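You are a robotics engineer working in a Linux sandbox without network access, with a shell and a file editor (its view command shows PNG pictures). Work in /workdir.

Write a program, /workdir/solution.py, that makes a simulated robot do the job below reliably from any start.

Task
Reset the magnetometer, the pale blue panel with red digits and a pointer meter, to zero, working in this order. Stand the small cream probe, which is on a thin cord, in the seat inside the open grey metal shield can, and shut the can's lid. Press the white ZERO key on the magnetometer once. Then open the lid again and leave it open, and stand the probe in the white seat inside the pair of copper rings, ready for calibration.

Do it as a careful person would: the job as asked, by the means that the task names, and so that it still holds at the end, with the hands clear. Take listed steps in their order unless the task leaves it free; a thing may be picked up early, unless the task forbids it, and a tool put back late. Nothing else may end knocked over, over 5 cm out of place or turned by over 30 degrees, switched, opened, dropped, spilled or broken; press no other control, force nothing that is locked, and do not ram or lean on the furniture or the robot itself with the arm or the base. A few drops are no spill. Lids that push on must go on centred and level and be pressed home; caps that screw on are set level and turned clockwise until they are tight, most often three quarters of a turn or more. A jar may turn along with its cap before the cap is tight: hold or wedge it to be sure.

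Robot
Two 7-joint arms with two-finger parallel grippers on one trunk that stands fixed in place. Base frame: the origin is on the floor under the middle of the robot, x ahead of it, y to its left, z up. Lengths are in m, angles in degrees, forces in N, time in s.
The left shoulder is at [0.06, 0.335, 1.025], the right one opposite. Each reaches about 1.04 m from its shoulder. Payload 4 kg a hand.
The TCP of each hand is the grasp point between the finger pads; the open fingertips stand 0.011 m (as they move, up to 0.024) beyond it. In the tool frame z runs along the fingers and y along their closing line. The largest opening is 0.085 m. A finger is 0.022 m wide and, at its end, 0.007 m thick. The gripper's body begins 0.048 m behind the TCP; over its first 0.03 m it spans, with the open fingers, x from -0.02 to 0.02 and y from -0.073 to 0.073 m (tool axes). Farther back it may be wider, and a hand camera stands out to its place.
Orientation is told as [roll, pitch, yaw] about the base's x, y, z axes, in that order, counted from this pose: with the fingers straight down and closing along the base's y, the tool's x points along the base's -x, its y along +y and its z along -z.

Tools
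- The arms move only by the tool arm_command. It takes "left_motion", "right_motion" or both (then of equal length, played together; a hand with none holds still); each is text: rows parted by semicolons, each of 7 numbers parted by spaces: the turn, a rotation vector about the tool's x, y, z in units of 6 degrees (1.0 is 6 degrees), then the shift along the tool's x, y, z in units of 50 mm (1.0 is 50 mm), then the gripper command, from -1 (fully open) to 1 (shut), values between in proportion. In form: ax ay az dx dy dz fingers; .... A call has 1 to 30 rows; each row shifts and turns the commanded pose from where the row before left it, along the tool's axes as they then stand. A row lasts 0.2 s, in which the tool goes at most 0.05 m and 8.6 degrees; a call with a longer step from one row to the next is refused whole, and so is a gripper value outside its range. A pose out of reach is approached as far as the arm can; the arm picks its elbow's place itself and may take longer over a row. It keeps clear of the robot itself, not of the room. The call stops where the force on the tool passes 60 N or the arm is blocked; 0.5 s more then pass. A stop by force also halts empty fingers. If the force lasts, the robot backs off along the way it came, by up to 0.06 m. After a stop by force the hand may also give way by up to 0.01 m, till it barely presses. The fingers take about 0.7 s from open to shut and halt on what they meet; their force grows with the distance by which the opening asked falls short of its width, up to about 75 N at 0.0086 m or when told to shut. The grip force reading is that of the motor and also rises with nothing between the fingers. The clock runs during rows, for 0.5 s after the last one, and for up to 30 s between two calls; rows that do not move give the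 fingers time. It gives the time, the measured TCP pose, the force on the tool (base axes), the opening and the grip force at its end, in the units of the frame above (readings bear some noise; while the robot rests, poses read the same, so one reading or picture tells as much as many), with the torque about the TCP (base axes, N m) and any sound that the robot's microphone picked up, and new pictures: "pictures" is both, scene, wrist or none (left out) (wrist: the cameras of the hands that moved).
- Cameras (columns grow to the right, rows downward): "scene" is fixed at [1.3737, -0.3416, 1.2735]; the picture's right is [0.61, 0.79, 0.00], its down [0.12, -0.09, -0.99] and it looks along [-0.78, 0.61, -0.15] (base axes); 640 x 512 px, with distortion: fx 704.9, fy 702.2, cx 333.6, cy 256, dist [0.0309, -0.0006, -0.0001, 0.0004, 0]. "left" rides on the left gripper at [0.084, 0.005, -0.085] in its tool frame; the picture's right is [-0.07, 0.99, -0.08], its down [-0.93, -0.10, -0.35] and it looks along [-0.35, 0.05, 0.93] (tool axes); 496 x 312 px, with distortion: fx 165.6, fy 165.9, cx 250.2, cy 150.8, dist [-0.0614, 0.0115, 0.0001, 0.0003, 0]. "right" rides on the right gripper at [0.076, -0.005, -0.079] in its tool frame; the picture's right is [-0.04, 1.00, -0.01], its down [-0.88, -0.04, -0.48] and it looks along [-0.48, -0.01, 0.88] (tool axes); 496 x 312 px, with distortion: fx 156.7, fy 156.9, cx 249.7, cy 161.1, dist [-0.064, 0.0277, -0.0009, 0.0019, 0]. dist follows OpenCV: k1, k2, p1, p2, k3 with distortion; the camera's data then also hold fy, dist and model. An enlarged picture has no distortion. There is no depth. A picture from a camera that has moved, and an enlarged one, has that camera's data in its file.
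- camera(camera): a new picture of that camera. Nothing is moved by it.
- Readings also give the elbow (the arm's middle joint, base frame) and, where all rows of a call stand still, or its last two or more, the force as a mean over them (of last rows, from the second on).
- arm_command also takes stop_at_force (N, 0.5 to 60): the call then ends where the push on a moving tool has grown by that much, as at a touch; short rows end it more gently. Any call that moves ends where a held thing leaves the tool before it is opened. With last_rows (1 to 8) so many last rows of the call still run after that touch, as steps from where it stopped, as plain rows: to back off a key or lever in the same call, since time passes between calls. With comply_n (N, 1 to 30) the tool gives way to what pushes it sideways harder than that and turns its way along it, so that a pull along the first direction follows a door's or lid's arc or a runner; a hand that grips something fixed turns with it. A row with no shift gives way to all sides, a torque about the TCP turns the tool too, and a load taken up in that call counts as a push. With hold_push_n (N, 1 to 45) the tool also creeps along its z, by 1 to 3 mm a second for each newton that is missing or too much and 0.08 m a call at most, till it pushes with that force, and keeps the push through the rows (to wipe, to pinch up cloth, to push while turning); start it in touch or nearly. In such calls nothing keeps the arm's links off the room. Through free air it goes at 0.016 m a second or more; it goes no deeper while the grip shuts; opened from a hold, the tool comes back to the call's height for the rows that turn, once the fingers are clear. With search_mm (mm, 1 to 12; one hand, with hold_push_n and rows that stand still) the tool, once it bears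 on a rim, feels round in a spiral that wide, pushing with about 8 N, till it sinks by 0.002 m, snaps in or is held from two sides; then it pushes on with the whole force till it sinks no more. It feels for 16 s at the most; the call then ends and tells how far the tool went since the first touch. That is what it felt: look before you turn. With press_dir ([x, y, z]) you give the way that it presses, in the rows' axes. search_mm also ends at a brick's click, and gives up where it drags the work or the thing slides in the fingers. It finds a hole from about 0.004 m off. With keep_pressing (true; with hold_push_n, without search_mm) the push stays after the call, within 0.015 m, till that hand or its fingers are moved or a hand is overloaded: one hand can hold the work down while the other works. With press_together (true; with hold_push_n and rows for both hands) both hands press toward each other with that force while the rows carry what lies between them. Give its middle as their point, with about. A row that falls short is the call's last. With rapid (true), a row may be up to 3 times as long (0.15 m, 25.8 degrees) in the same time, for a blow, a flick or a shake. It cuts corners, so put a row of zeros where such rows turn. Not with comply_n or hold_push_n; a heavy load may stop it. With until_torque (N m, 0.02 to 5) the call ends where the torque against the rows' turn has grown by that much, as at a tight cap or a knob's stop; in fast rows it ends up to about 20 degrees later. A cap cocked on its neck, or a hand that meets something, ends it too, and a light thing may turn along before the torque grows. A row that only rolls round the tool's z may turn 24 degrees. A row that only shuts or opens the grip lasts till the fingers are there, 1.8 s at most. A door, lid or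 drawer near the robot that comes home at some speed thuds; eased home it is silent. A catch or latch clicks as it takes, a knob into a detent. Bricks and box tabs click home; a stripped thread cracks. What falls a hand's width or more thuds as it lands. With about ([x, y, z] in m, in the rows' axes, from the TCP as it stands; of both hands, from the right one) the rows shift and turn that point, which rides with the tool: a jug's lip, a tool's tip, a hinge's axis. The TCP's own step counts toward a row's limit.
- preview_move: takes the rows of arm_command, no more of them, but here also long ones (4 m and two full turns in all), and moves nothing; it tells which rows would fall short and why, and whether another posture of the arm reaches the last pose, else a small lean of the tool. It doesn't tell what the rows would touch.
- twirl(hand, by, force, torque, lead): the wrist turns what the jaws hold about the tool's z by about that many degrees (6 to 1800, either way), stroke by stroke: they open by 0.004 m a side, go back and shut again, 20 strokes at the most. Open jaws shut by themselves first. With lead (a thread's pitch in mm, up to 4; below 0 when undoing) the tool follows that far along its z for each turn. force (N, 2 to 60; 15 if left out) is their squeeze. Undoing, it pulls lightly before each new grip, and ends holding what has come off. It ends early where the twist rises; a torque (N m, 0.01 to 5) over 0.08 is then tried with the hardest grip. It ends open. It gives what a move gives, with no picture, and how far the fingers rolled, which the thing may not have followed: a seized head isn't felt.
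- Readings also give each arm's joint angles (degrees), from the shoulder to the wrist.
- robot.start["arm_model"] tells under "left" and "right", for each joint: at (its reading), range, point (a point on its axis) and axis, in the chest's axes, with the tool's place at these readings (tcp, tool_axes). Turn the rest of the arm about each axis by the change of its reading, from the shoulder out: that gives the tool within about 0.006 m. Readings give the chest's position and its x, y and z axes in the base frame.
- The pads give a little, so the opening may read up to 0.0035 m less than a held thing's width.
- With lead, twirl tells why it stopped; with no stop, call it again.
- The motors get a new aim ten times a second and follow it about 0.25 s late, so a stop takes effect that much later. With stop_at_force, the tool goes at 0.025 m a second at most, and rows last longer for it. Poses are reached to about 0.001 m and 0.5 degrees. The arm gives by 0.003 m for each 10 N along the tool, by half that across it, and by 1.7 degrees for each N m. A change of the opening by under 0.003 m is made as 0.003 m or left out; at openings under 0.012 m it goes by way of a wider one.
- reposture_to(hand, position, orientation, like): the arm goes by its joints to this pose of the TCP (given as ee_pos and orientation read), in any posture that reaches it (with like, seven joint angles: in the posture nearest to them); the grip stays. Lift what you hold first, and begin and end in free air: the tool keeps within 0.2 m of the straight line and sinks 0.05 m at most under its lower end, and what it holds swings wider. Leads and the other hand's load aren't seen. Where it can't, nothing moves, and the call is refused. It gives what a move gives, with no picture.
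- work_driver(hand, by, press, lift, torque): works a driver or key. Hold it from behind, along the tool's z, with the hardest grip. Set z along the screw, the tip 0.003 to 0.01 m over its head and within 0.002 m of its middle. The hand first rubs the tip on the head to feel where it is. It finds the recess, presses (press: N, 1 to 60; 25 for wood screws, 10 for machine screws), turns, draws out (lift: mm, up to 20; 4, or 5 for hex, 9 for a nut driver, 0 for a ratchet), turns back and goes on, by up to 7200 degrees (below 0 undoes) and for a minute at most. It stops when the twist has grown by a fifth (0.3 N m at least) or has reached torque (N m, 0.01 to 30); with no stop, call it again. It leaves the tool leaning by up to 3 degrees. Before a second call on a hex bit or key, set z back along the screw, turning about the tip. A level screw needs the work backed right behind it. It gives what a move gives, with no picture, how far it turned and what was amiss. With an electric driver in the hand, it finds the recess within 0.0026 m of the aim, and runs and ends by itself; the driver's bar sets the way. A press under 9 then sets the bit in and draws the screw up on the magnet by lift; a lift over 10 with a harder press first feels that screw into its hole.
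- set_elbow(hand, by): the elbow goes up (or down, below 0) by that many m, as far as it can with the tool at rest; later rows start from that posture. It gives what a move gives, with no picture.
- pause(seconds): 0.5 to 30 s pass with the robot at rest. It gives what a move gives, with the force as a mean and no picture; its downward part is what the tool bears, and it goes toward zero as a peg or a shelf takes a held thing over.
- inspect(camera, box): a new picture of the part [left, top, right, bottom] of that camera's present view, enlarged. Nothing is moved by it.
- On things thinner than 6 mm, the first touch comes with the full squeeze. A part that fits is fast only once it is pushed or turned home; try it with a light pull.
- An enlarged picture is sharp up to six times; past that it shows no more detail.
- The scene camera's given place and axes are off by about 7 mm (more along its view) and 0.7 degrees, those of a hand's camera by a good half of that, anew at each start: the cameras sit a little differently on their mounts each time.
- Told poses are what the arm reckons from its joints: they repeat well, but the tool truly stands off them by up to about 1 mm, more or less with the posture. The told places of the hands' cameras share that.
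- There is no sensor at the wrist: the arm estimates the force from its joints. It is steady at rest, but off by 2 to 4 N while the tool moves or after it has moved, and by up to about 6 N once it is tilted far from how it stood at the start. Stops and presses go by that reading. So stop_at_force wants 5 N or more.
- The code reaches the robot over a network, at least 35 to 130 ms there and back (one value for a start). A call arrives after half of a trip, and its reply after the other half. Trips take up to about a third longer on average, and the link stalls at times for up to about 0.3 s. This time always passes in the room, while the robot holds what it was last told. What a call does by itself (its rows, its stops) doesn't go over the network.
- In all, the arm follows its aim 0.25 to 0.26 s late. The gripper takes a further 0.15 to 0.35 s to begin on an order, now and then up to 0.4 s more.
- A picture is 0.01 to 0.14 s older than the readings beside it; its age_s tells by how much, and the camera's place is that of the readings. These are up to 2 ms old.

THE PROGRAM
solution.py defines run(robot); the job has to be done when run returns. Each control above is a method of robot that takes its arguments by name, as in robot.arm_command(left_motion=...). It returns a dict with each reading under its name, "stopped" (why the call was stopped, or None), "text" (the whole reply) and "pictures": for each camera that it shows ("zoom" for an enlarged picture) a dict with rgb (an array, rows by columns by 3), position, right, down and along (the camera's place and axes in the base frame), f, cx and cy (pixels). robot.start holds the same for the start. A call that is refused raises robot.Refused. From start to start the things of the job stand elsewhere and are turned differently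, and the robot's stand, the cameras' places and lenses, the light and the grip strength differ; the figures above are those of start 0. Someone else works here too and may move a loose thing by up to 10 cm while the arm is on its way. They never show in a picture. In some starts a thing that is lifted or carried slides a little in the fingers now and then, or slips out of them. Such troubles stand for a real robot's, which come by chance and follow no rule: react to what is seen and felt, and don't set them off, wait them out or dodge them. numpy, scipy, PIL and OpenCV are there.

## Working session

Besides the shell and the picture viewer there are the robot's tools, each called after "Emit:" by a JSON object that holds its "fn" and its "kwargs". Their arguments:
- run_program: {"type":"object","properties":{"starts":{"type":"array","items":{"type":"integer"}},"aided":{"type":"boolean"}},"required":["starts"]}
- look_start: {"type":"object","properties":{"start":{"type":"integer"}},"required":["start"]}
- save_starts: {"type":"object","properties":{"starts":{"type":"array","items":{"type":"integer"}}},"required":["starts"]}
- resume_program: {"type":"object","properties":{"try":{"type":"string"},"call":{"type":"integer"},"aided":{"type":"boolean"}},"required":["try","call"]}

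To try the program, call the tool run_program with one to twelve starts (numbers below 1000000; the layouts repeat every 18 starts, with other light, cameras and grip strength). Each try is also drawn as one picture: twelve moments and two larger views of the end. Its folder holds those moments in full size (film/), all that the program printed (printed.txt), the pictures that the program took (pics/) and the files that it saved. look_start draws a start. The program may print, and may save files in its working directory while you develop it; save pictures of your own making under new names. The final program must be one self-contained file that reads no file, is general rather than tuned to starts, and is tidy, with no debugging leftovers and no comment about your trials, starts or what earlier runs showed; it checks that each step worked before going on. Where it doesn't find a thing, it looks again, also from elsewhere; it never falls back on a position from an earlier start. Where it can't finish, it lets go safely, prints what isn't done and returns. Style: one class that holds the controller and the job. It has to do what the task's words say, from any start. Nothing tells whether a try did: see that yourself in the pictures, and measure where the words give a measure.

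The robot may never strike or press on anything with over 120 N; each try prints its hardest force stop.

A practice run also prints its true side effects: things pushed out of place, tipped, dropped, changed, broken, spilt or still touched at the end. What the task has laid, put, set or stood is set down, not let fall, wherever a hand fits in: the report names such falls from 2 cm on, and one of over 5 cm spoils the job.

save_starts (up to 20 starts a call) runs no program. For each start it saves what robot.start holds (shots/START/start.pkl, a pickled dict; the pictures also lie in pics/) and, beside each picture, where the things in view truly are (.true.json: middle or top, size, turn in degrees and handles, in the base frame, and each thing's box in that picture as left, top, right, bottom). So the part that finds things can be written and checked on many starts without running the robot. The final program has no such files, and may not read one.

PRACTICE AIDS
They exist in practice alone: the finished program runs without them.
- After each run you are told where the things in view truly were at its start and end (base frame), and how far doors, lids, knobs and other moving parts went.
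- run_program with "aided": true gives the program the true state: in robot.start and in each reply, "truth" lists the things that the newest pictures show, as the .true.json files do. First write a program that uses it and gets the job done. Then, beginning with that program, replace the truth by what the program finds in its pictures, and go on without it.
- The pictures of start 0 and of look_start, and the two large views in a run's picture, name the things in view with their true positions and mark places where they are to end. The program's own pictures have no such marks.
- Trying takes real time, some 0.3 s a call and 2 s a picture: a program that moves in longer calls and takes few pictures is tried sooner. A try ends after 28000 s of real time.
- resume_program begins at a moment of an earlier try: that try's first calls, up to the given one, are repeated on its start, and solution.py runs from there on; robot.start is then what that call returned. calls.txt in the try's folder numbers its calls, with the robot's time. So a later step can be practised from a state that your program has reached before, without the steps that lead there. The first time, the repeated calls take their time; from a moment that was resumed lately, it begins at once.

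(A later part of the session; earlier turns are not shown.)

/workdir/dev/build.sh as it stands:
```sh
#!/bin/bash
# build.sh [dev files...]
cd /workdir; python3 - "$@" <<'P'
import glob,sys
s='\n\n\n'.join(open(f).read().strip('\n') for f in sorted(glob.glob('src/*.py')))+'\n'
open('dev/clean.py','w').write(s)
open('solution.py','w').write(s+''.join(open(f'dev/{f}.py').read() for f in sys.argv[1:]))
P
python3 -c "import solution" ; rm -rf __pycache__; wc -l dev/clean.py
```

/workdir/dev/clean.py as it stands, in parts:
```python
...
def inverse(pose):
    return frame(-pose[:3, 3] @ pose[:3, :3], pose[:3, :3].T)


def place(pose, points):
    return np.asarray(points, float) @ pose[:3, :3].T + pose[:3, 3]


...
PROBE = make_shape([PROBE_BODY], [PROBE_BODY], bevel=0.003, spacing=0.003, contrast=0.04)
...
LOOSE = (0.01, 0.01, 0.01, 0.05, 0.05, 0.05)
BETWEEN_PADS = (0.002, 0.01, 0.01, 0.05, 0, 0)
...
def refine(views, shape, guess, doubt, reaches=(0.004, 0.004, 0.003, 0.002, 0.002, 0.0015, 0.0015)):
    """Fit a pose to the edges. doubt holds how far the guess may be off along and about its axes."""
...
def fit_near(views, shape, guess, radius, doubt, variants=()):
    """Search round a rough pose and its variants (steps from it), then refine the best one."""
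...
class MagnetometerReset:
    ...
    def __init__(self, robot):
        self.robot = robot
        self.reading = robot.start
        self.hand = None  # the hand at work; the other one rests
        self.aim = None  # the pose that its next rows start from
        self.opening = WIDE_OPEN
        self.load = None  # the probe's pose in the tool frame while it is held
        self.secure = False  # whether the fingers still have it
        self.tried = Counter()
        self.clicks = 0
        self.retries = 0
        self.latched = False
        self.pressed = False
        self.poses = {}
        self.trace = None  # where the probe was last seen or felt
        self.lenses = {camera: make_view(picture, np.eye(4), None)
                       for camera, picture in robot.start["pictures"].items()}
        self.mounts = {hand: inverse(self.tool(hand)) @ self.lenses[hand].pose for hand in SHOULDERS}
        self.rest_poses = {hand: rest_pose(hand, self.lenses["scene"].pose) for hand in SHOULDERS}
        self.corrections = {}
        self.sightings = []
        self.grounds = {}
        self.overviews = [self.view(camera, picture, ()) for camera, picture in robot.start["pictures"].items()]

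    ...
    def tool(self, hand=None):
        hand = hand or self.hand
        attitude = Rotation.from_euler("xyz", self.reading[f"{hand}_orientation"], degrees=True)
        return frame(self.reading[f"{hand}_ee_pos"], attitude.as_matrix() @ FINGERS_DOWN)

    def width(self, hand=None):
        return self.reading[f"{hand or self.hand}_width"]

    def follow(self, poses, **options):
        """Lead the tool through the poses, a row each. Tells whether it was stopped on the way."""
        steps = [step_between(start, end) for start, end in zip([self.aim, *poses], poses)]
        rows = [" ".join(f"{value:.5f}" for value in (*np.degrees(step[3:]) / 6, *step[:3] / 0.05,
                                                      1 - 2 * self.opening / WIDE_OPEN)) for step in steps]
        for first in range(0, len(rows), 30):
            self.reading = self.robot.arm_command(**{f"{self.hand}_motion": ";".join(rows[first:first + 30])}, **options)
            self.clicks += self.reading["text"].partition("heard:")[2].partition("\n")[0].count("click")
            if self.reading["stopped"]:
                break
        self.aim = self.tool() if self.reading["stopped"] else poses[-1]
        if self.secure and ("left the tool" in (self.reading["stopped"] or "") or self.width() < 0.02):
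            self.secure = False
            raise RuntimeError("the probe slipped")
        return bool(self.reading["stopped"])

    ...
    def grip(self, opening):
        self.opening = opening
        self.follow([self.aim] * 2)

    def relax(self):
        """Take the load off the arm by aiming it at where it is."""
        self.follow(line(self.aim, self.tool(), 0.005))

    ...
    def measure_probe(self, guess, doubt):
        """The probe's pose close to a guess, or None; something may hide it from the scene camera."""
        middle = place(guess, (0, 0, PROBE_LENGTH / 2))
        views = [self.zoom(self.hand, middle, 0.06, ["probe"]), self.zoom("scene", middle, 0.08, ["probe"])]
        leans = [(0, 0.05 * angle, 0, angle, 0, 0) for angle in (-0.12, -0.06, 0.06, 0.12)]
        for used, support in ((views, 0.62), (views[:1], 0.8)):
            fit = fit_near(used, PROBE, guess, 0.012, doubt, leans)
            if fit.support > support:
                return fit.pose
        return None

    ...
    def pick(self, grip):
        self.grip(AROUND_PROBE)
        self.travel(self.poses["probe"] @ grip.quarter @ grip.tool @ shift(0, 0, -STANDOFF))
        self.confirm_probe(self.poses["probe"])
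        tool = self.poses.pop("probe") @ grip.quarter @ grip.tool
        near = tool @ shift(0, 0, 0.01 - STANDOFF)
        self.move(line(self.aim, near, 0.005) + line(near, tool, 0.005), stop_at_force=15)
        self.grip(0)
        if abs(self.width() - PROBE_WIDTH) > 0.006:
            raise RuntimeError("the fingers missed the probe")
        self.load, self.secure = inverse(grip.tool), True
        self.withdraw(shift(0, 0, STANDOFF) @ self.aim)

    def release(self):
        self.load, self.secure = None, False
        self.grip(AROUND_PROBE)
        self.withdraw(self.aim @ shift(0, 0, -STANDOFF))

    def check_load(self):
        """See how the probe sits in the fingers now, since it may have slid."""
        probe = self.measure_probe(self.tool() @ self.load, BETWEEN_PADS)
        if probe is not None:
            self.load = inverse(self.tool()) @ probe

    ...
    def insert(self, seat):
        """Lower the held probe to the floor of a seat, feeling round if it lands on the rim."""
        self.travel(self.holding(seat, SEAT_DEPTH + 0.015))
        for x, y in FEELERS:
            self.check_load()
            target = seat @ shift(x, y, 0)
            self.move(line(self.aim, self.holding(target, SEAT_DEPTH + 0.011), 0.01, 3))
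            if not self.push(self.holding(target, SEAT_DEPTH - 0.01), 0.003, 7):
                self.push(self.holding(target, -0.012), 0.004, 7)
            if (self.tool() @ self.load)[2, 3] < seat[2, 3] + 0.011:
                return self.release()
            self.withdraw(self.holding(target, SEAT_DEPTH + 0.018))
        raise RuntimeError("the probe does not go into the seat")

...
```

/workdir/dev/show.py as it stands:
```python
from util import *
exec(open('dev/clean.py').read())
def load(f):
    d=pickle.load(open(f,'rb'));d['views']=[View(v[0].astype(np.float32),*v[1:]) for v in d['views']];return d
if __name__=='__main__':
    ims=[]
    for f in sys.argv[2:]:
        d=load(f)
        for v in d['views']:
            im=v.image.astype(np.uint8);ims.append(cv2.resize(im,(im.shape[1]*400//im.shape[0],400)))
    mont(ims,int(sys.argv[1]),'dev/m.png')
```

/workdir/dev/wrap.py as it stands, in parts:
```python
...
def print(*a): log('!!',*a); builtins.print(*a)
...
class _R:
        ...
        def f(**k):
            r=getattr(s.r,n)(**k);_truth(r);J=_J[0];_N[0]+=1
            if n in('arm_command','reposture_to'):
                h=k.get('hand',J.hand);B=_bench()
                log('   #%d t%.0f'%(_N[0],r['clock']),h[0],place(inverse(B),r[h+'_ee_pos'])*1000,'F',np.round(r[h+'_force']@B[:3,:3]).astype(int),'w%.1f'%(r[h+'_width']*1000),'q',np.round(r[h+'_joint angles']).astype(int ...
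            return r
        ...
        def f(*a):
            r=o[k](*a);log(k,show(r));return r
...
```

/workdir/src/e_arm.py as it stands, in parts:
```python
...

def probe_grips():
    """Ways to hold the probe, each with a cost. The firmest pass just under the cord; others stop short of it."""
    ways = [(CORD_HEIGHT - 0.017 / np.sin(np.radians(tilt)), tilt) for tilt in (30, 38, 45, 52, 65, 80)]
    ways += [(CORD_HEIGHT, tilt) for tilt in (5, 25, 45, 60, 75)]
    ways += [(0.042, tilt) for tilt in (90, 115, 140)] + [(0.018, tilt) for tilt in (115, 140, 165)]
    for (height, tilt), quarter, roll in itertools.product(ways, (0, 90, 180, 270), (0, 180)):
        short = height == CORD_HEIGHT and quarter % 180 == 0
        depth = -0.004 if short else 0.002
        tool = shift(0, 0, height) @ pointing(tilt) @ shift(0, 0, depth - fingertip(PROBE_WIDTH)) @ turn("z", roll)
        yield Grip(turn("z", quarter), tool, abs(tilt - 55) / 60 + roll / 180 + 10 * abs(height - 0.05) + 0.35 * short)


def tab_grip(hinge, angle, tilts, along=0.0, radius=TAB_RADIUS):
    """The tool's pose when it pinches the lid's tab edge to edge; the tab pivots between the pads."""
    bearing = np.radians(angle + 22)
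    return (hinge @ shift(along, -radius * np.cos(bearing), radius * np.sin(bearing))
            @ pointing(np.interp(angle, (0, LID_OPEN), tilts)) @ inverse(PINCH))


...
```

```bash
cd /workdir && cat > dev/t_probe4.py <<'E'
from show import *
from multiprocessing import Pool
import pickle
def one(f):
    d=load(f)
    if 'fluxgate probe' not in d.get('truth',{}) or len(d['args'])<3: return None
    B=inverse(d['bench']);t=d['truth']['fluxgate probe'];c=place(B,t['centre']);V=d['views']
    if len(V)<2: return None
    e=lambda p:np.r_[(place(B@p,(0,0,.045))-c)*1000,np.degrees(np.arccos(np.clip(p[2,2],-1,1)))-t['tilt']]
    held=d['args'][1][0]<.005;doubt=BETWEEN_PADS if held else LOOSE;g=d['guess']
    leans=[(0,0.05*a,0,a,0,0) for a in (-.12,-.06,.06,.12)]
    out={'guess':np.r_[e(g),0]}
    for k,F in dict(far2=lambda:fit_near(V,PROBE,g,.012,doubt,leans),far1=lambda:fit_near(V[:1],PROBE,g,.012,doubt,leans),loc2=lambda:refine(V,PROBE,g,doubt),near2=lambda:fit_near(V,PROBE,g,.004,doubt),near1=lambda:fit_near(V[:1],PROBE,g,.004,doubt),loc1=lambda:refine(V[:1],PROBE,g,doubt)).items():
        a=F();out[k]=np.r_[e(a.pose),a.support]
    return f[5:-10],held,out
if __name__=='__main__':
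    cv2.setNumThreads(1)
    with Pool(2) as P: R=[r for r in P.map(one,sorted(sum((glob.glob(d+'/*_PROBE.pkl') for d in sys.argv[1:]),[]))) if r]
    pickle.dump(R,open('/tmp/p4.pkl','wb'));print(len(R))
E
dev/build.sh wrap; ls -d runs/0* | cut -c6-8 | uniq | tr '\n' ' '; time python3 dev/t_probe4.py runs/01[4-9]_* runs/02[0-35]_*
```

```text
1273 dev/clean.py
002 003 004 005 006 007 009 010 011 012 013 014 015 016 019 020 021 022 023 024 025 422
real	2m19.956s
user	4m29.012s
sys	0m6.989s
```

```bash
cd /workdir && cat > dev/a4.py <<'E'
import pickle,numpy as np
np.set_printoptions(precision=1,suppress=True,linewidth=200)
R=pickle.load(open('/tmp/p4.pkl','rb'))
bad=lambda a:np.abs(a[:3]).max()>5 or abs(a[3])>3.5
f=lambda a:'[%d %d %d t%d s%.2f]'%(*np.round(a[:4]),a[4])
def cur(o):
    return o['far2'] if o['far2'][4]>.62 else o['far1'] if o['far1'][4]>.8 else None
for n,h,o in R:
    a=cur(o)
    if a is None or bad(a): print(n,'H' if h else 'f','g',f(o['guess'])[:-7],*[k+f(o[k]) for k in('far2','near2','far1','near1')])
E
python3 dev/a4.py | cut -c1-190
```

```text
015_start17/145 f g [2 -1 -1 t2 far2[1 -4 5 t1 s0.80] near2[0 -5 5 t1 s0.80] far1[1 -3 0 t2 s1.00] near1[1 -3 0 t2 s1.00]
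015_start6/067 H g [0 6 0 t-8 far2[0 4 0 t-7 s0.87] near2[0 5 -1 t-8 s0.94] far1[0 5 1 t-8 s0.93] near1[0 5 1 t-8 s0.93]
015_start6/072 H g [1 6 1 t-8 far2[-1 6 0 t-8 s0.76] near2[1 6 0 t-8 s0.91] far1[0 5 -4 t-8 s0.96] near1[1 6 1 t-8 s0.96]
015_start6/078 H g [-1 6 -2 t-9 far2[0 6 -2 t-9 s0.94] near2[0 6 -2 t-9 s0.91] far1[0 6 -1 t-9 s0.93] near1[0 6 -1 t-9 s0.93]
015_start6/083 H g [-1 6 -2 t-9 far2[0 6 -2 t-9 s0.94] near2[0 6 -1 t-9 s0.93] far1[0 6 -1 t-9 s0.96] near1[0 6 -1 t-9 s0.96]
015_start6/088 H g [-1 6 -1 t-8 far2[0 6 -2 t-9 s0.94] near2[0 6 -2 t-9 s0.94] far1[-1 6 0 t-8 s0.96] near1[-1 6 0 t-8 s0.96]
015_start6/093 H g [-1 6 -2 t-9 far2[0 6 -2 t-9 s0.91] near2[0 6 -2 t-9 s0.91] far1[0 6 -1 t-9 s0.96] near1[0 6 -1 t-9 s0.96]
015_start6/099 H g [-1 7 -2 t-10 far2[-1 5 -10 t-10 s0.90] near2[-2 7 -2 t-11 s0.56] far1[-1 5 -10 t-10 s0.90] near1[0 10 10 t-10 s0.86]
015_start6/105 H g [-1 7 -2 t-11 far2[0 7 -2 t-10 s0.91] near2[0 7 -2 t-10 s0.94] far1[0 7 -7 t-11 s0.93] near1[0 7 -2 t-10 s0.90]
015_start6/111 H g [-1 8 -1 t-12 far2[-1 7 -2 t-12 s0.98] near2[-1 7 -2 t-12 s0.98] far1[-1 8 0 t-12 s0.90] near1[-1 8 0 t-12 s0.90]
015_start6/117 H g [0 8 -2 t-13 far2[-1 8 -2 t-13 s0.94] near2[-1 8 -2 t-13 s0.94] far1[-1 7 -6 t-12 s0.92] near1[-1 8 -1 t-13 s0.96]
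015_start6/122 H g [0 8 -1 t-13 far2[0 8 -2 t-12 s0.96] near2[0 8 -2 t-12 s0.96] far1[0 8 0 t-13 s0.99] near1[0 8 0 t-13 s0.99]
015_start6/127 H g [0 8 -3 t-13 far2[-2 4 5 t-8 s0.88] near2[0 8 -2 t-13 s0.91] far1[-2 4 5 t-8 s0.92] near1[0 8 -1 t-13 s0.96]
015_start6/133 H g [-1 9 -2 t-14 far2[-1 7 -2 t-13 s0.85] near2[-2 9 -2 t-13 s0.76] far1[-1 8 -8 t-12 s0.87] near1[-1 10 4 t-14 s0.87]
015_start6/141 H g [0 9 -3 t-14 far2[-1 7 -8 t-13 s0.90] near2[-1 7 -9 t-13 s0.90] far1[-1 7 -8 t-13 s0.90] near1[-1 7 -9 t-13 s0.90]
016_start38/282 f g [-7 1 0 t13 far2[-10 1 -9 t12 s0.90] near2[-9 1 -1 t13 s0.89] far1[-10 1 -4 t13 s0.93] near1[-9 1 -4 t13 s0.93]
016_start38/288 H g [0 -9 -3 t-13 far2[-1 -13 -10 t-11 s0.43] near2[0 -9 0 t-13 s0.40] far1[0 -27 -3 t-11 s0.96] near1[0 -9 -1 t-12 s0.80]
016_start38/294 H g [0 -10 -3 t-13 far2[-1 -13 -16 t-13 s0.51] near2[0 -12 -7 t-11 s0.45] far1[0 -27 -3 t-10 s0.96] near1[0 -9 -1 t-12 s0.77]
016_start38/299 H g [0 -10 -4 t-13 far2[-1 -13 -17 t-13 s0.48] near2[0 -12 -8 t-12 s0.40] far1[1 -22 11 t-10 s0.89] near1[0 -9 -1 t-13 s0.78]
016_start38/304 H g [0 -10 -3 t-13 far2[-1 -14 -8 t-9 s0.43] near2[-1 -12 -8 t-12 s0.44] far1[0 -28 -3 t-11 s0.92] near1[0 -10 -1 t-13 s0.73]
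016_start38/310 H g [0 -10 -3 t-12 far2[-1 -13 -16 t-12 s0.43] near2[-1 -12 -7 t-11 s0.43] far1[0 -25 -3 t-12 s0.87] near1[0 -10 -1 t-13 s0.78]
016_start38/315 H g [0 -10 -4 t-13 far2[-1 -13 -17 t-13 s0.52] near2[0 -12 -7 t-11 s0.42] far1[0 -27 -3 t-10 s0.95] near1[0 -10 -2 t-13 s0.77]
016_start38/320 H g [0 -9 -3 t-13 far2[-1 -13 -9 t-10 s0.41] near2[-1 -11 -9 t-12 s0.44] far1[0 -27 -3 t-11 s0.89] near1[0 -9 -1 t-13 s0.76]
016_start38/325 H g [0 -10 -4 t-13 far2[-1 -13 -8 t-12 s0.45] near2[-1 -12 -8 t-12 s0.44] far1[-1 -26 4 t-11 s0.92] near1[0 -9 -1 t-13 s0.79]
016_start38/331 H g [0 -9 -4 t-13 far2[-1 -13 -17 t-13 s0.48] near2[-1 -12 -8 t-12 s0.48] far1[0 -24 -3 t-12 s0.82] near1[0 -9 -2 t-13 s0.78]
016_start38/336 H g [-1 -9 -4 t-13 far2[-2 -13 -18 t-13 s0.43] near2[-1 -11 -7 t-13 s0.46] far1[-1 -14 -13 t-10 s0.87] near1[-1 -10 -3 t-13 s0.77]
016_start38/341 H g [0 -9 -4 t-13 far2[0 -13 -9 t-11 s0.42] near2[0 -12 -9 t-12 s0.44] far1[0 -13 -12 t-11 s0.90] near1[0 -12 -10 t-12 s0.71]
016_start38/346 H g [0 -10 -4 t-13 far2[0 -14 -18 t-13 s0.43] near2[0 -12 -7 t-12 s0.47] far1[1 -25 -4 t-12 s0.82] near1[0 -9 -1 t-13 s0.79]
016_start38/351 H g [-1 -10 -4 t-13 far2[-1 -15 -9 t-7 s0.42] near2[-1 -12 -9 t-11 s0.44] far1[0 -25 -4 t-12 s0.85] near1[-1 -11 -9 t-12 s0.69]
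016_start38/356 H g [0 -9 -3 t-12 far2[-1 -12 -7 t-10 s0.43] near2[-1 -11 -7 t-11 s0.42] far1[1 -23 10 t-11 s0.86] near1[0 -9 -1 t-12 s0.83]
016_start48/203 H g [1 -1 7 t-2 far2[0 -2 12 t0 s0.78] near2[2 -2 10 t-1 s0.67] far1[0 4 11 t0 s0.89] near1[-1 3 13 t-1 s0.82]
016_start48/234 H g [-1 4 11 t-7 far2[1 7 13 t-7 s0.53] near2[1 7 13 t-7 s0.53] far1[-1 3 -5 t-6 s0.80] near1[-1 6 3 t-6 s0.77]
016_start52/192 f g [6 0 4 t9 far2[4 1 3 t8 s0.94] near2[4 1 3 t8 s0.94] far1[-1 -3 22 t9 s0.87] near1[-1 -2 21 t9 s0.87]
016_start52/198 H g [4 0 2 t-9 far2[2 -1 2 t-8 s0.79] near2[2 -1 -1 t-9 s0.84] far1[4 -1 -8 t-8 s0.89] near1[4 0 0 t-9 s0.91]
016_start52/203 H g [4 0 1 t-8 far2[2 0 0 t-8 s0.89] near2[2 0 0 t-8 s0.90] far1[3 0 -8 t-7 s0.87] near1[2 0 0 t-8 s0.87]
016_start52/208 H g [4 0 1 t-8 far2[2 -1 0 t-7 s0.83] near2[2 -1 0 t-7 s0.85] far1[2 -1 0 t-6 s0.83] near1[4 0 0 t-8 s0.89]
016_start52/213 H g [3 0 2 t-9 far2[2 -1 1 t-8 s0.80] near2[2 -1 1 t-8 s0.79] far1[3 2 -6 t-4 s0.93] near1[2 0 1 t-9 s0.88]
016_start52/218 H g [4 0 3 t-8 far2[2 1 1 t-7 s0.86] near2[2 1 0 t-7 s0.87] far1[4 0 -6 t-6 s0.90] near1[2 1 2 t-8 s0.86]
016_start52/223 H g [4 -1 1 t-8 far2[2 -2 0 t-6 s0.78] near2[2 -2 0 t-6 s0.78] far1[3 -1 -8 t-6 s0.87] near1[2 0 -1 t-8 s0.86]
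016_start52/228 H g [3 0 2 t-8 far2[2 0 0 t-8 s0.92] near2[2 0 0 t-8 s0.93] far1[3 0 -8 t-7 s0.84] near1[2 0 1 t-8 s0.86]
016_start52/233 H g [3 0 3 t-7 far2[2 0 1 t-8 s0.84] near2[2 0 1 t-8 s0.84] far1[2 2 -1 t-5 s0.89] near1[1 2 8 t-7 s0.81]
016_start52/238 H g [3 0 2 t-8 far2[1 0 0 t-7 s0.84] near2[1 0 1 t-7 s0.85] far1[1 1 1 t-7 s0.87] near1[1 0 3 t-8 s0.87]
016_start52/243 H g [3 0 3 t-7 far2[2 0 1 t-7 s0.83] near2[2 0 1 t-7 s0.84] far1[3 -2 -7 t-6 s0.89] near1[2 1 3 t-7 s0.90]
016_start52/248 H g [3 0 3 t-8 far2[2 0 2 t-7 s0.80] near2[2 0 1 t-7 s0.88] far1[3 -2 -6 t-7 s0.87] near1[1 2 10 t-8 s0.72]
016_start52/253 H g [3 -1 3 t-8 far2[2 0 1 t-7 s0.85] near2[2 -1 1 t-6 s0.77] far1[2 2 0 t-5 s0.92] near1[1 0 4 t-8 s0.87]
016_start52/258 H g [3 -1 3 t-8 far2[1 0 1 t-7 s0.91] near2[1 0 1 t-7 s0.91] far1[1 2 2 t-5 s0.92] near1[1 0 4 t-8 s0.89]
016_start52/263 H g [3 0 3 t-7 far2[1 0 1 t-6 s0.82] near2[1 0 1 t-6 s0.83] far1[1 0 3 t-6 s0.87] near1[1 1 4 t-7 s0.87]
016_start52/272 H g [4 1 1 t-7 far2[2 2 0 t-6 s0.76] near2[2 1 0 t-6 s0.75] far1[3 -1 -8 t-6 s0.87] near1[3 0 -8 t-7 s0.90]
019_start36/163 H g [0 4 -4 t-7 far2[-1 4 -5 t-6 s0.65] near2[0 4 -4 t-6 s0.68] far1[-1 5 -10 t-3 s0.93] near1[0 6 -1 t-5 s0.93]
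019_start36/169 H g [-1 4 -5 t-9 far2[0 -2 1 t-9 s0.56] near2[0 7 1 t-8 s0.54] far1[-1 4 -11 t-5 s0.93] near1[0 6 -1 t-8 s0.90]
019_start36/175 H g [1 5 -5 t-9 far2[-1 5 -8 t-7 s0.59] near2[1 5 -7 t-7 s0.56] far1[0 6 -1 t-9 s0.93] near1[0 6 -1 t-9 s0.93]
019_start36/181 H g [1 3 -7 t-8 far2[-1 3 -10 t-7 s0.60] near2[-1 3 -10 t-7 s0.61] far1[-1 5 -9 t-4 s0.93] near1[-1 2 -10 t-7 s0.73]
019_start36/187 H g [-1 2 -10 t-10 far2[-1 0 -10 t-3 s0.66] near2[-1 1 -11 t-8 s0.65] far1[-1 -4 -10 t-9 s0.92] near1[-1 2 -12 t-9 s0.73]
019_start36/193 H g [-1 1 -9 t-4 far2[0 1 -12 t-2 s0.65] near2[0 1 -12 t-2 s0.66] far1[0 0 -10 t-4 s0.93] near1[0 0 -10 t-4 s0.90]
019_start39/250 H g [-2 -1 -1 t-1 far2[0 1 -8 t-1 s0.79] near2[0 1 -8 t-1 s0.79] far1[-1 -2 2 t0 s0.90] near1[0 1 -7 t-1 s0.87]
019_start40/057 f g [2 -2 0 t1 far2[-1 -5 8 t0 s0.73] near2[0 -5 4 t0 s0.78] far1[1 -1 -1 t0 s1.00] near1[1 -1 -1 t0 s1.00]
025_start27/062 f g [0 1 -2 t0 far2[-1 6 -1 t8 s0.74] near2[0 2 -1 t1 s0.84] far1[-1 5 -3 t7 s0.96] near1[-1 -1 0 t1 s1.00]
025_start40/149 H g [0 0 -1 t-1 far2[-1 -1 -5 t0 s0.91] near2[-1 0 -2 t-1 s0.91] far1[-2 -2 -7 t0 s0.87] near1[0 0 2 t-1 s0.78]
025_start40/154 H g [-1 0 -4 t-1 far2[-1 -1 -6 t-1 s0.85] near2[-1 -1 -6 t-1 s0.85] far1[0 -2 -5 t1 s0.79] near1[-2 -1 -6 t-1 s0.84]
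025_start40/159 H g [-2 -1 -6 t-1 far2[-2 -1 -9 t0 s0.89] near2[-2 -1 -9 t0 s0.89] far1[-2 -1 -8 t0 s0.83] near1[-2 -2 -7 t-1 s0.83]
025_start40/165 H g [-2 -2 -10 t-2 far2[-4 -1 -14 t-1 s0.86] near2[-3 -2 -11 t-2 s0.89] far1[-10 -2 -11 t2 s0.93] near1[-3 -2 -10 t-2 s0.81]
025_start40/212 H g [0 0 2 t-1 far2[-9 -1 -4 t-1 s0.77] near2[0 -1 -1 t-1 s0.79] far1[-7 1 5 t1 s0.90] near1[1 0 4 t0 s0.86]
025_start40/217 H g [-9 -1 -4 t-1 far2[-10 -1 -4 t1 s0.80] near2[-10 -1 -4 t1 s0.80] far1[-7 1 7 t-1 s0.90] near1[-7 1 7 t-1 s0.90]
025_start40/222 H g [-10 0 -2 t-3 far2[-10 -1 -4 t-2 s0.81] near2[-10 -1 -4 t-2 s0.80] far1[-6 -1 -10 t3 s0.85] near1[-9 0 1 t-2 s0.81]
025_start40/227 H g [-10 -1 -4 t-4 far2[-11 -1 -5 t-4 s0.75] near2[-11 -1 -5 t-4 s0.76] far1[-7 -2 -10 t3 s0.85] near1[-10 -1 -2 t-3 s0.67]
025_start40/232 H g [-10 -1 -5 t-4 far2[-9 -1 -3 t-1 s0.84] near2[-9 -1 -3 t-2 s0.82] far1[-6 -1 -10 t3 s0.84] near1[-10 -1 -8 t-2 s0.82]
025_start40/237 H g [-9 -1 -4 t-2 far2[-10 -1 -4 t-1 s0.82] near2[-10 -1 -4 t-1 s0.82] far1[-6 1 9 t0 s0.89] near1[-9 -1 -3 t-1 s0.77]
025_start40/242 H g [-9 -1 -3 t-3 far2[-9 -1 -3 t-2 s0.83] near2[-9 -1 -3 t-2 s0.83] far1[-5 -2 -7 t4 s0.87] near1[-9 -1 -3 t-2 s0.84]
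025_start40/247 H g [-9 -1 -4 t-2 far2[-5 -1 -6 t4 s0.83] near2[-12 -1 -5 t1 s0.73] far1[-6 -1 -10 t4 s0.85] near1[-9 1 4 t-1 s0.73]
025_start40/253 H g [-5 -1 -7 t-4 far2[-5 -1 -11 t-4 s0.91] near2[-5 -1 -11 t-4 s0.91] far1[-5 -2 -8 t-4 s0.87] near1[-5 -2 -8 t-4 s0.86]
025_start40/259 H g [-4 -1 -11 t-3 far2[-5 -1 -11 t-3 s0.80] near2[-5 -1 -11 t-3 s0.80] far1[-5 -1 -11 t-3 s0.85] near1[-5 -2 -10 t-3 s0.81]
025_start40/265 H g [-5 -1 -11 t-3 far2[-5 -1 -11 t-3 s0.86] near2[-5 -1 -11 t-3 s0.87] far1[-5 -2 -11 t-3 s0.85] near1[-5 -2 -11 t-3 s0.81]
025_start40/271 H g [-5 -1 -11 t-3 far2[-4 -1 -10 t-2 s0.85] near2[-4 -1 -10 t-2 s0.85] far1[-4 -1 -10 t-2 s0.79] near1[-4 -1 -10 t-2 s0.79]
025_start40/277 H g [-5 -1 -11 t-2 far2[-6 -1 -15 t-2 s0.78] near2[-5 -1 -11 t-1 s0.79] far1[-6 -1 -12 t-1 s0.85] near1[-5 -2 -11 t-1 s0.85]
025_start40/283 H g [-6 -1 -15 t-3 far2[-6 0 -15 t-3 s0.80] near2[-6 0 -15 t-3 s0.80] far1[-5 -1 -13 t-3 s0.76] near1[-6 -1 -14 t-3 s0.78]
025_start48/092 f g [0 -3 0 t0 far2[3 -3 -8 t0 s0.84] near2[2 -3 1 t0 s0.85] far1[1 -2 6 t1 s0.93] near1[1 -3 5 t0 s0.93]
025_start48/124 H g [0 -2 3 t-1 far2[0 -3 17 t0 s0.72] near2[-1 -2 -1 t0 s0.80] far1[-1 -9 3 t1 s0.83] near1[-2 -6 7 t0 s0.79]
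025_start48/130 H g [-1 -3 17 t-1 far2[0 -3 21 t1 s0.67] near2[1 -2 10 t-1 s0.68] far1[0 -6 24 t2 s0.90] near1[0 -2 26 t0 s0.90]
025_start48/136 H g [1 -2 20 t-2 far2[0 -2 19 t-2 s0.68] near2[1 -2 19 t-2 s0.66] far1[-1 -5 13 t-2 s0.87] near1[0 -1 23 t-1 s0.89]
025_start48/142 H g [0 -2 20 t-2 far2[1 -1 28 t0 s0.67] near2[1 -2 18 t1 s0.65] far1[1 -2 25 t-2 s0.81] near1[1 -1 26 t-2 s0.80]
025_start48/147 H g [0 -2 28 t-1 far2[0 -2 27 t0 s0.73] near2[0 -2 27 t0 s0.71] far1[0 -3 28 t0 s0.87] near1[0 -1 30 t0 s0.87]
025_start48/152 H g [1 -2 27 t-1 far2[0 -2 27 t0 s0.70] near2[1 -2 26 t0 s0.72] far1[1 -1 29 t0 s0.93] near1[1 -1 30 t0 s0.90]
025_start48/157 H g [0 -1 27 t-2 far2[1 -2 26 t-1 s0.66] near2[1 -2 26 t-1 s0.67] far1[1 -3 27 t1 s0.78] near1[1 -1 28 t-2 s0.84]
025_start48/162 H g [1 -1 26 t-3 far2[0 -2 27 t-2 s0.71] near2[0 -4 28 t-3 s0.57] far1[1 -3 31 t-4 s0.97] near1[1 -3 31 t-4 s0.97]
025_start48/167 H g [0 -4 26 t-1 far2[0 -3 25 t0 s0.71] near2[1 -3 24 t0 s0.71] far1[0 -5 26 t2 s0.90] near1[0 -1 29 t1 s0.90]
025_start48/172 H g [0 -3 25 t0 far2[0 -3 30 t1 s0.68] near2[0 -3 30 t0 s0.69] far1[0 -6 27 t2 s0.96] near1[0 -4 28 t0 s0.87]
025_start48/177 H g [0 -2 31 t0 far2[0 -2 30 t0 s0.66] near2[0 -2 32 t-1 s0.64] far1[0 -6 29 t2 s0.93] near1[0 -3 30 t0 s0.93]
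025_start48/182 H g [0 -3 29 t-1 far2[0 -2 28 t0 s0.65] near2[0 -2 28 t0 s0.63] far1[0 -1 28 t-1 s0.90] near1[0 0 29 t-1 s0.87]
025_start48/187 H g [0 -3 28 t0 far2[0 -3 26 t0 s0.75] near2[0 -3 26 t0 s0.76] far1[0 -4 27 t0 s0.93] near1[0 -4 27 t0 s0.93]
025_start52/222 H g [-1 1 -5 t-2 far2[-1 1 -6 t-2 s0.72] near2[-1 1 -6 t-1 s0.72] far1[-2 2 -2 t-2 s1.00] near1[-2 2 -2 t-2 s1.00]
```

```bash
cd /workdir && cp -r src /tmp/src_025 && python3 - <<'E'
import sys;sys.path.insert(0,'dev');from ed import *
old=open('/tmp/src_019/e_arm.py').read()
g=old[old.index('def probe_grips'):old.index('def tab_grip')]
s=open('src/e_arm.py').read()
s=s[:s.index('def probe_grips')]+g+s[s.index('def tab_grip'):]
open('src/e_arm.py','w').write(s)
sub('f','''        self.load = None  # the probe's pose in the tool frame while it is held
        self.secure = False  # whether the fingers still have it
''','''        self.grasp = None  # the probe's pose in the tool frame as it was taken, while the fingers have it
        self.load = None  # the same as it was last seen, till the hand has let go
''')
sub('f','''        if self.secure and ("left the tool" in (self.reading["stopped"] or "") or self.width() < 0.02):
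            self.secure = False
''','''        if self.grasp is not None and ("left the tool" in (self.reading["stopped"] or "") or self.width() < 0.02):
            self.grasp = None
''')
sub('f','''        self.secure = False
        self.relax()''','''        self.grasp = None
        self.relax()''')
sub('f','self.load, self.secure = inverse(grip.tool), True','self.grasp = self.load = inverse(grip.tool)')
sub('f','self.load, self.secure = None, False','self.grasp = self.load = None')
sub('f','''            fit = fit_near(used, PROBE, guess, 0.012, doubt, leans)
''','''            near, far = fit_near(used, PROBE, guess, 0.004, doubt), fit_near(used, PROBE, guess, 0.012, doubt, leans)
            fit = far if far.support > near.support + 0.04 else near
''')
sub('f','probe = self.measure_probe(self.tool() @ self.load, BETWEEN_PADS)','probe = self.measure_probe(self.tool() @ self.grasp, BETWEEN_PADS)')
sub('f','if (self.tool() @ self.load)[2, 3] < seat[2, 3] + 0.011:','if min((self.tool() @ held)[2, 3] for held in (self.grasp, self.load)) < seat[2, 3] + 0.011:')
E
grep -n "secure" src/*.py; cat > dev/a4.py <<'E'
import pickle,numpy as np
R=pickle.load(open('/tmp/p4.pkl','rb'))
bad=lambda a:np.abs(a[:3]).max()>4.5 or abs(a[3])>2.5
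R=[r for r in R if np.abs(r[2]['guess'][:3]).max()<9 and abs(r[2]['guess'][3])<6]
for m in(-1,0,.02,.04,.08,.12,1):
    A=[(o['far2'] if o['far2'][4]>o['near2'][4]+m else o['near2']) for n,h,o in R]
    print(m,len(A),sum(map(bad,A)),np.sqrt(np.mean(np.square(A),0)).round(2))
E
python3 dev/a4.py; dev/build.sh wrap; cat src/d_find.py | sed -n '/^def bench_colour/,$p'
```

```text
-1 332 21 [1.83 1.44 2.07 0.97 0.89]
0 332 14 [1.77 1.4  1.66 0.83 0.89]
0.02 332 14 [1.76 1.4  1.64 0.82 0.89]
0.04 332 14 [1.76 1.4  1.64 0.81 0.89]
0.08 332 15 [1.76 1.4  1.71 0.82 0.89]
0.12 332 18 [1.77 1.4  1.98 0.82 0.89]
1 332 30 [1.8  1.42 2.88 0.89 0.88]
1272 dev/clean.py
def bench_colour(view, bench):
    pixels = project(view, place(bench, grid(span(-0.4, 0.4, 0.01), span(-0.15, 0.15, 0.01), [0]).reshape(-1, 3)))
    colours = sample(view.image, pixels[on_picture(view, pixels)])
    return np.median(colours[colours[:, 2] >= np.median(colours[:, 2])], axis=0)


def cream(view, ground):
    """What is lighter and a little warmer than the ground colour."""
    red, green, blue = np.log((blur(view.image, 1) + 15) / (ground + 15)).transpose(2, 0, 1)
    return (ramp((red + green) / 2, -0.2, 0.15) * (0.2 + 0.8 * ramp(red - blue, 0.02, 0.08))
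            * ramp(red - blue, 0.4, 0.25))


def spot_probes(views, tints, zone, seats, trace):
    """Points over the work zone that are cream in all views, likeliest first; high ones only round the seats."""
    cells = place(zone, grid(span(-WORK_WIDTH, WORK_WIDTH, 0.008), span(-0.48, -0.01, 0.008),
                             span(0.014, 0.174, 0.008)).reshape(-1, 3))
    near_seat = np.linalg.norm(cells[:, None, :2] - [seat[:2, 3] for seat in seats], axis=2).min(axis=1) < 0.13
    cells = cells[near_seat | (cells[:, 2] < zone[2, 3] + PROBE_LENGTH)]
    blobs = [blur(tint, 2) - blur(tint, 25) for tint in tints]
    score = (tint_score(views, blobs, NO_SHIFT, cells) - 3 * cells[:, 2]
             - 2 * np.linalg.norm(cells[:, :2] - trace[:2, 3], axis=1))
    for _ in range(3):
        spot = cells[score.argmax()]
        score[np.linalg.norm(cells - spot, axis=1) < 0.06] = -np.inf
        yield spot


def fit_probe(views, tints, bench, spot, shape):
    """The pose round a cream spot of a probe that stands or, given its whole shape, of one that leans or lies."""
    standing = shape is STANDING_PROBE
    edges = edge_scorer(views, shape)
    tints = [blur(tint, 0.004 * pixels_per_metre(view, spot)) for view, tint in zip(views, tints)]
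    core = np.outer(span(shape.edges[:, 0, 2].min() + 0.01, PROBE_LENGTH - 0.01, 0.01), UP)
    foot = shift(*-core.mean(axis=0))

    def colour(pose, offsets, _):
        height = place(pose, PROBE.edges[:, 0])[:, 2].min() + offsets[:, 2] - bench[2, 3]
        return 0.25 * tint_score(views, tints, place(pose, core), offsets) - np.maximum(2 * height, -50 * height - 0.2)

    def score(pose, offsets, slack):
        return colour(pose, offsets, slack) + edges(pose, offsets, slack)

    def settle(pose):
        for stride, angle in ((0.003, 8), (0.0015, 4)):
            turns = np.outer((-angle, 0, angle), UP) if standing else cube(angle, angle)
            turned = [pose @ inverse(foot) @ turn("xyz", angles) @ foot for angles in turns]
            pose = best_pose(score, turned, cube(2 * stride, stride), stride)
            pose = best_pose(score, [pose], np.outer(span(-10, 10, 1) * stride, pose[:3, 2]), stride)
        return refine(views, shape, pose, (0.01, 0.01, 0.01, 0.1, 0.1, 0.1)).pose

    rough = []
    for lean, headings in [(0, 5)] if standing else [(22, 8), (45, 12), (68, 16), (90, 24)]:
        for heading in np.arange(headings) * 360 / headings:
            pose = frame(spot, bench[:3, :3]) @ turn("zyz", (-heading, lean, heading)) @ foot
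            pose = best_pose(colour, [pose], cube(0.04, 0.005), None) @ turn("z", heading)
            rough.append(best_pose(score, [pose @ turn("z", roll) for roll in (0, 22, -22, 45)],
                                   cube(0.016, 0.004), 0.004))
    rough.sort(key=lambda pose: -score(pose, NO_SHIFT, 0.004)[0])
    return max(map(settle, rough[:8]), key=lambda pose: score(pose, NO_SHIFT, 0.0015)[0])


def is_probe(views, tints, bodies, fit):
    """Whether a fit is good, lies outside the bodies, and two views show cream where the probe should be."""
    core = place(fit.pose, np.outer(span(0.01, PROBE_LENGTH - 0.01, 0.005), UP))
    creamy = [(in_sight(view.blockers, view.pose[:3, 3], core) & (sample(tint, project(view, core)) > 0.1)).mean()
              for view, tint in zip(views, tints)]
    return fit.support > 0.72 and clearance(bodies, core) > 0.003 and sorted(creamy)[-2] > 0.25


def face_cord(views, probe):
    """Of the eight poses that fill the same space, the one whose cord leaves where the pictures show it."""
    edges, root = edge_scorer(views, CORD, 0.35), shift(PROBE_WIDTH / 2, 0, CORD_HEIGHT)
    bends = [root @ turn("yz", angles) @ inverse(root) for angles in itertools.product((-20, 0, 20), repeat=2)]

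    def dark_spot(view, face):
        eye, across = view.pose[:3, 3], place(face, np.outer(span(-0.005, 0.005, 0.001), (0, 1, 0)))
        shades = sample(view.image, project(view, across)).sum(axis=1) + 1
        shown = unit(eye - face[:3, 3]) @ face[:3, 0] > 0.35 and in_sight(view.blockers, eye, across).all()
        return shown * (ramp(shades.max() / shades.min(), 1.1, 1.5) - 0.5)

    def score(pose):
        return (max(edges(pose @ bend, cube(0.002, 0.001), 0.001).max() for bend in bends)
                + 0.6 * sum(dark_spot(view, pose @ root) for view in views) + 0.2 * pose[2, 2])

    return max((probe @ end @ turn("z", quarter) for quarter in (0, 90, 180, 270)
                for end in (np.eye(4), shift(0, 0, PROBE_LENGTH) @ turn("x", 180))), key=score)


def fit_lid(views, can):
    """The lid's fit and how far it is open, in degrees."""
    swung = [can @ HINGE @ turn("x", -angle) for angle in range(0, 122, 2)]
    rough = best_pose(edge_scorer(views, LID), swung, NO_SHIFT, 0.003)
    fit = refine(views, LID, rough, (0.001, 0.001, 0.001, 0.1, 0, 0.003))
    return fit, -np.degrees(step_between(can, fit.pose)[3])
```

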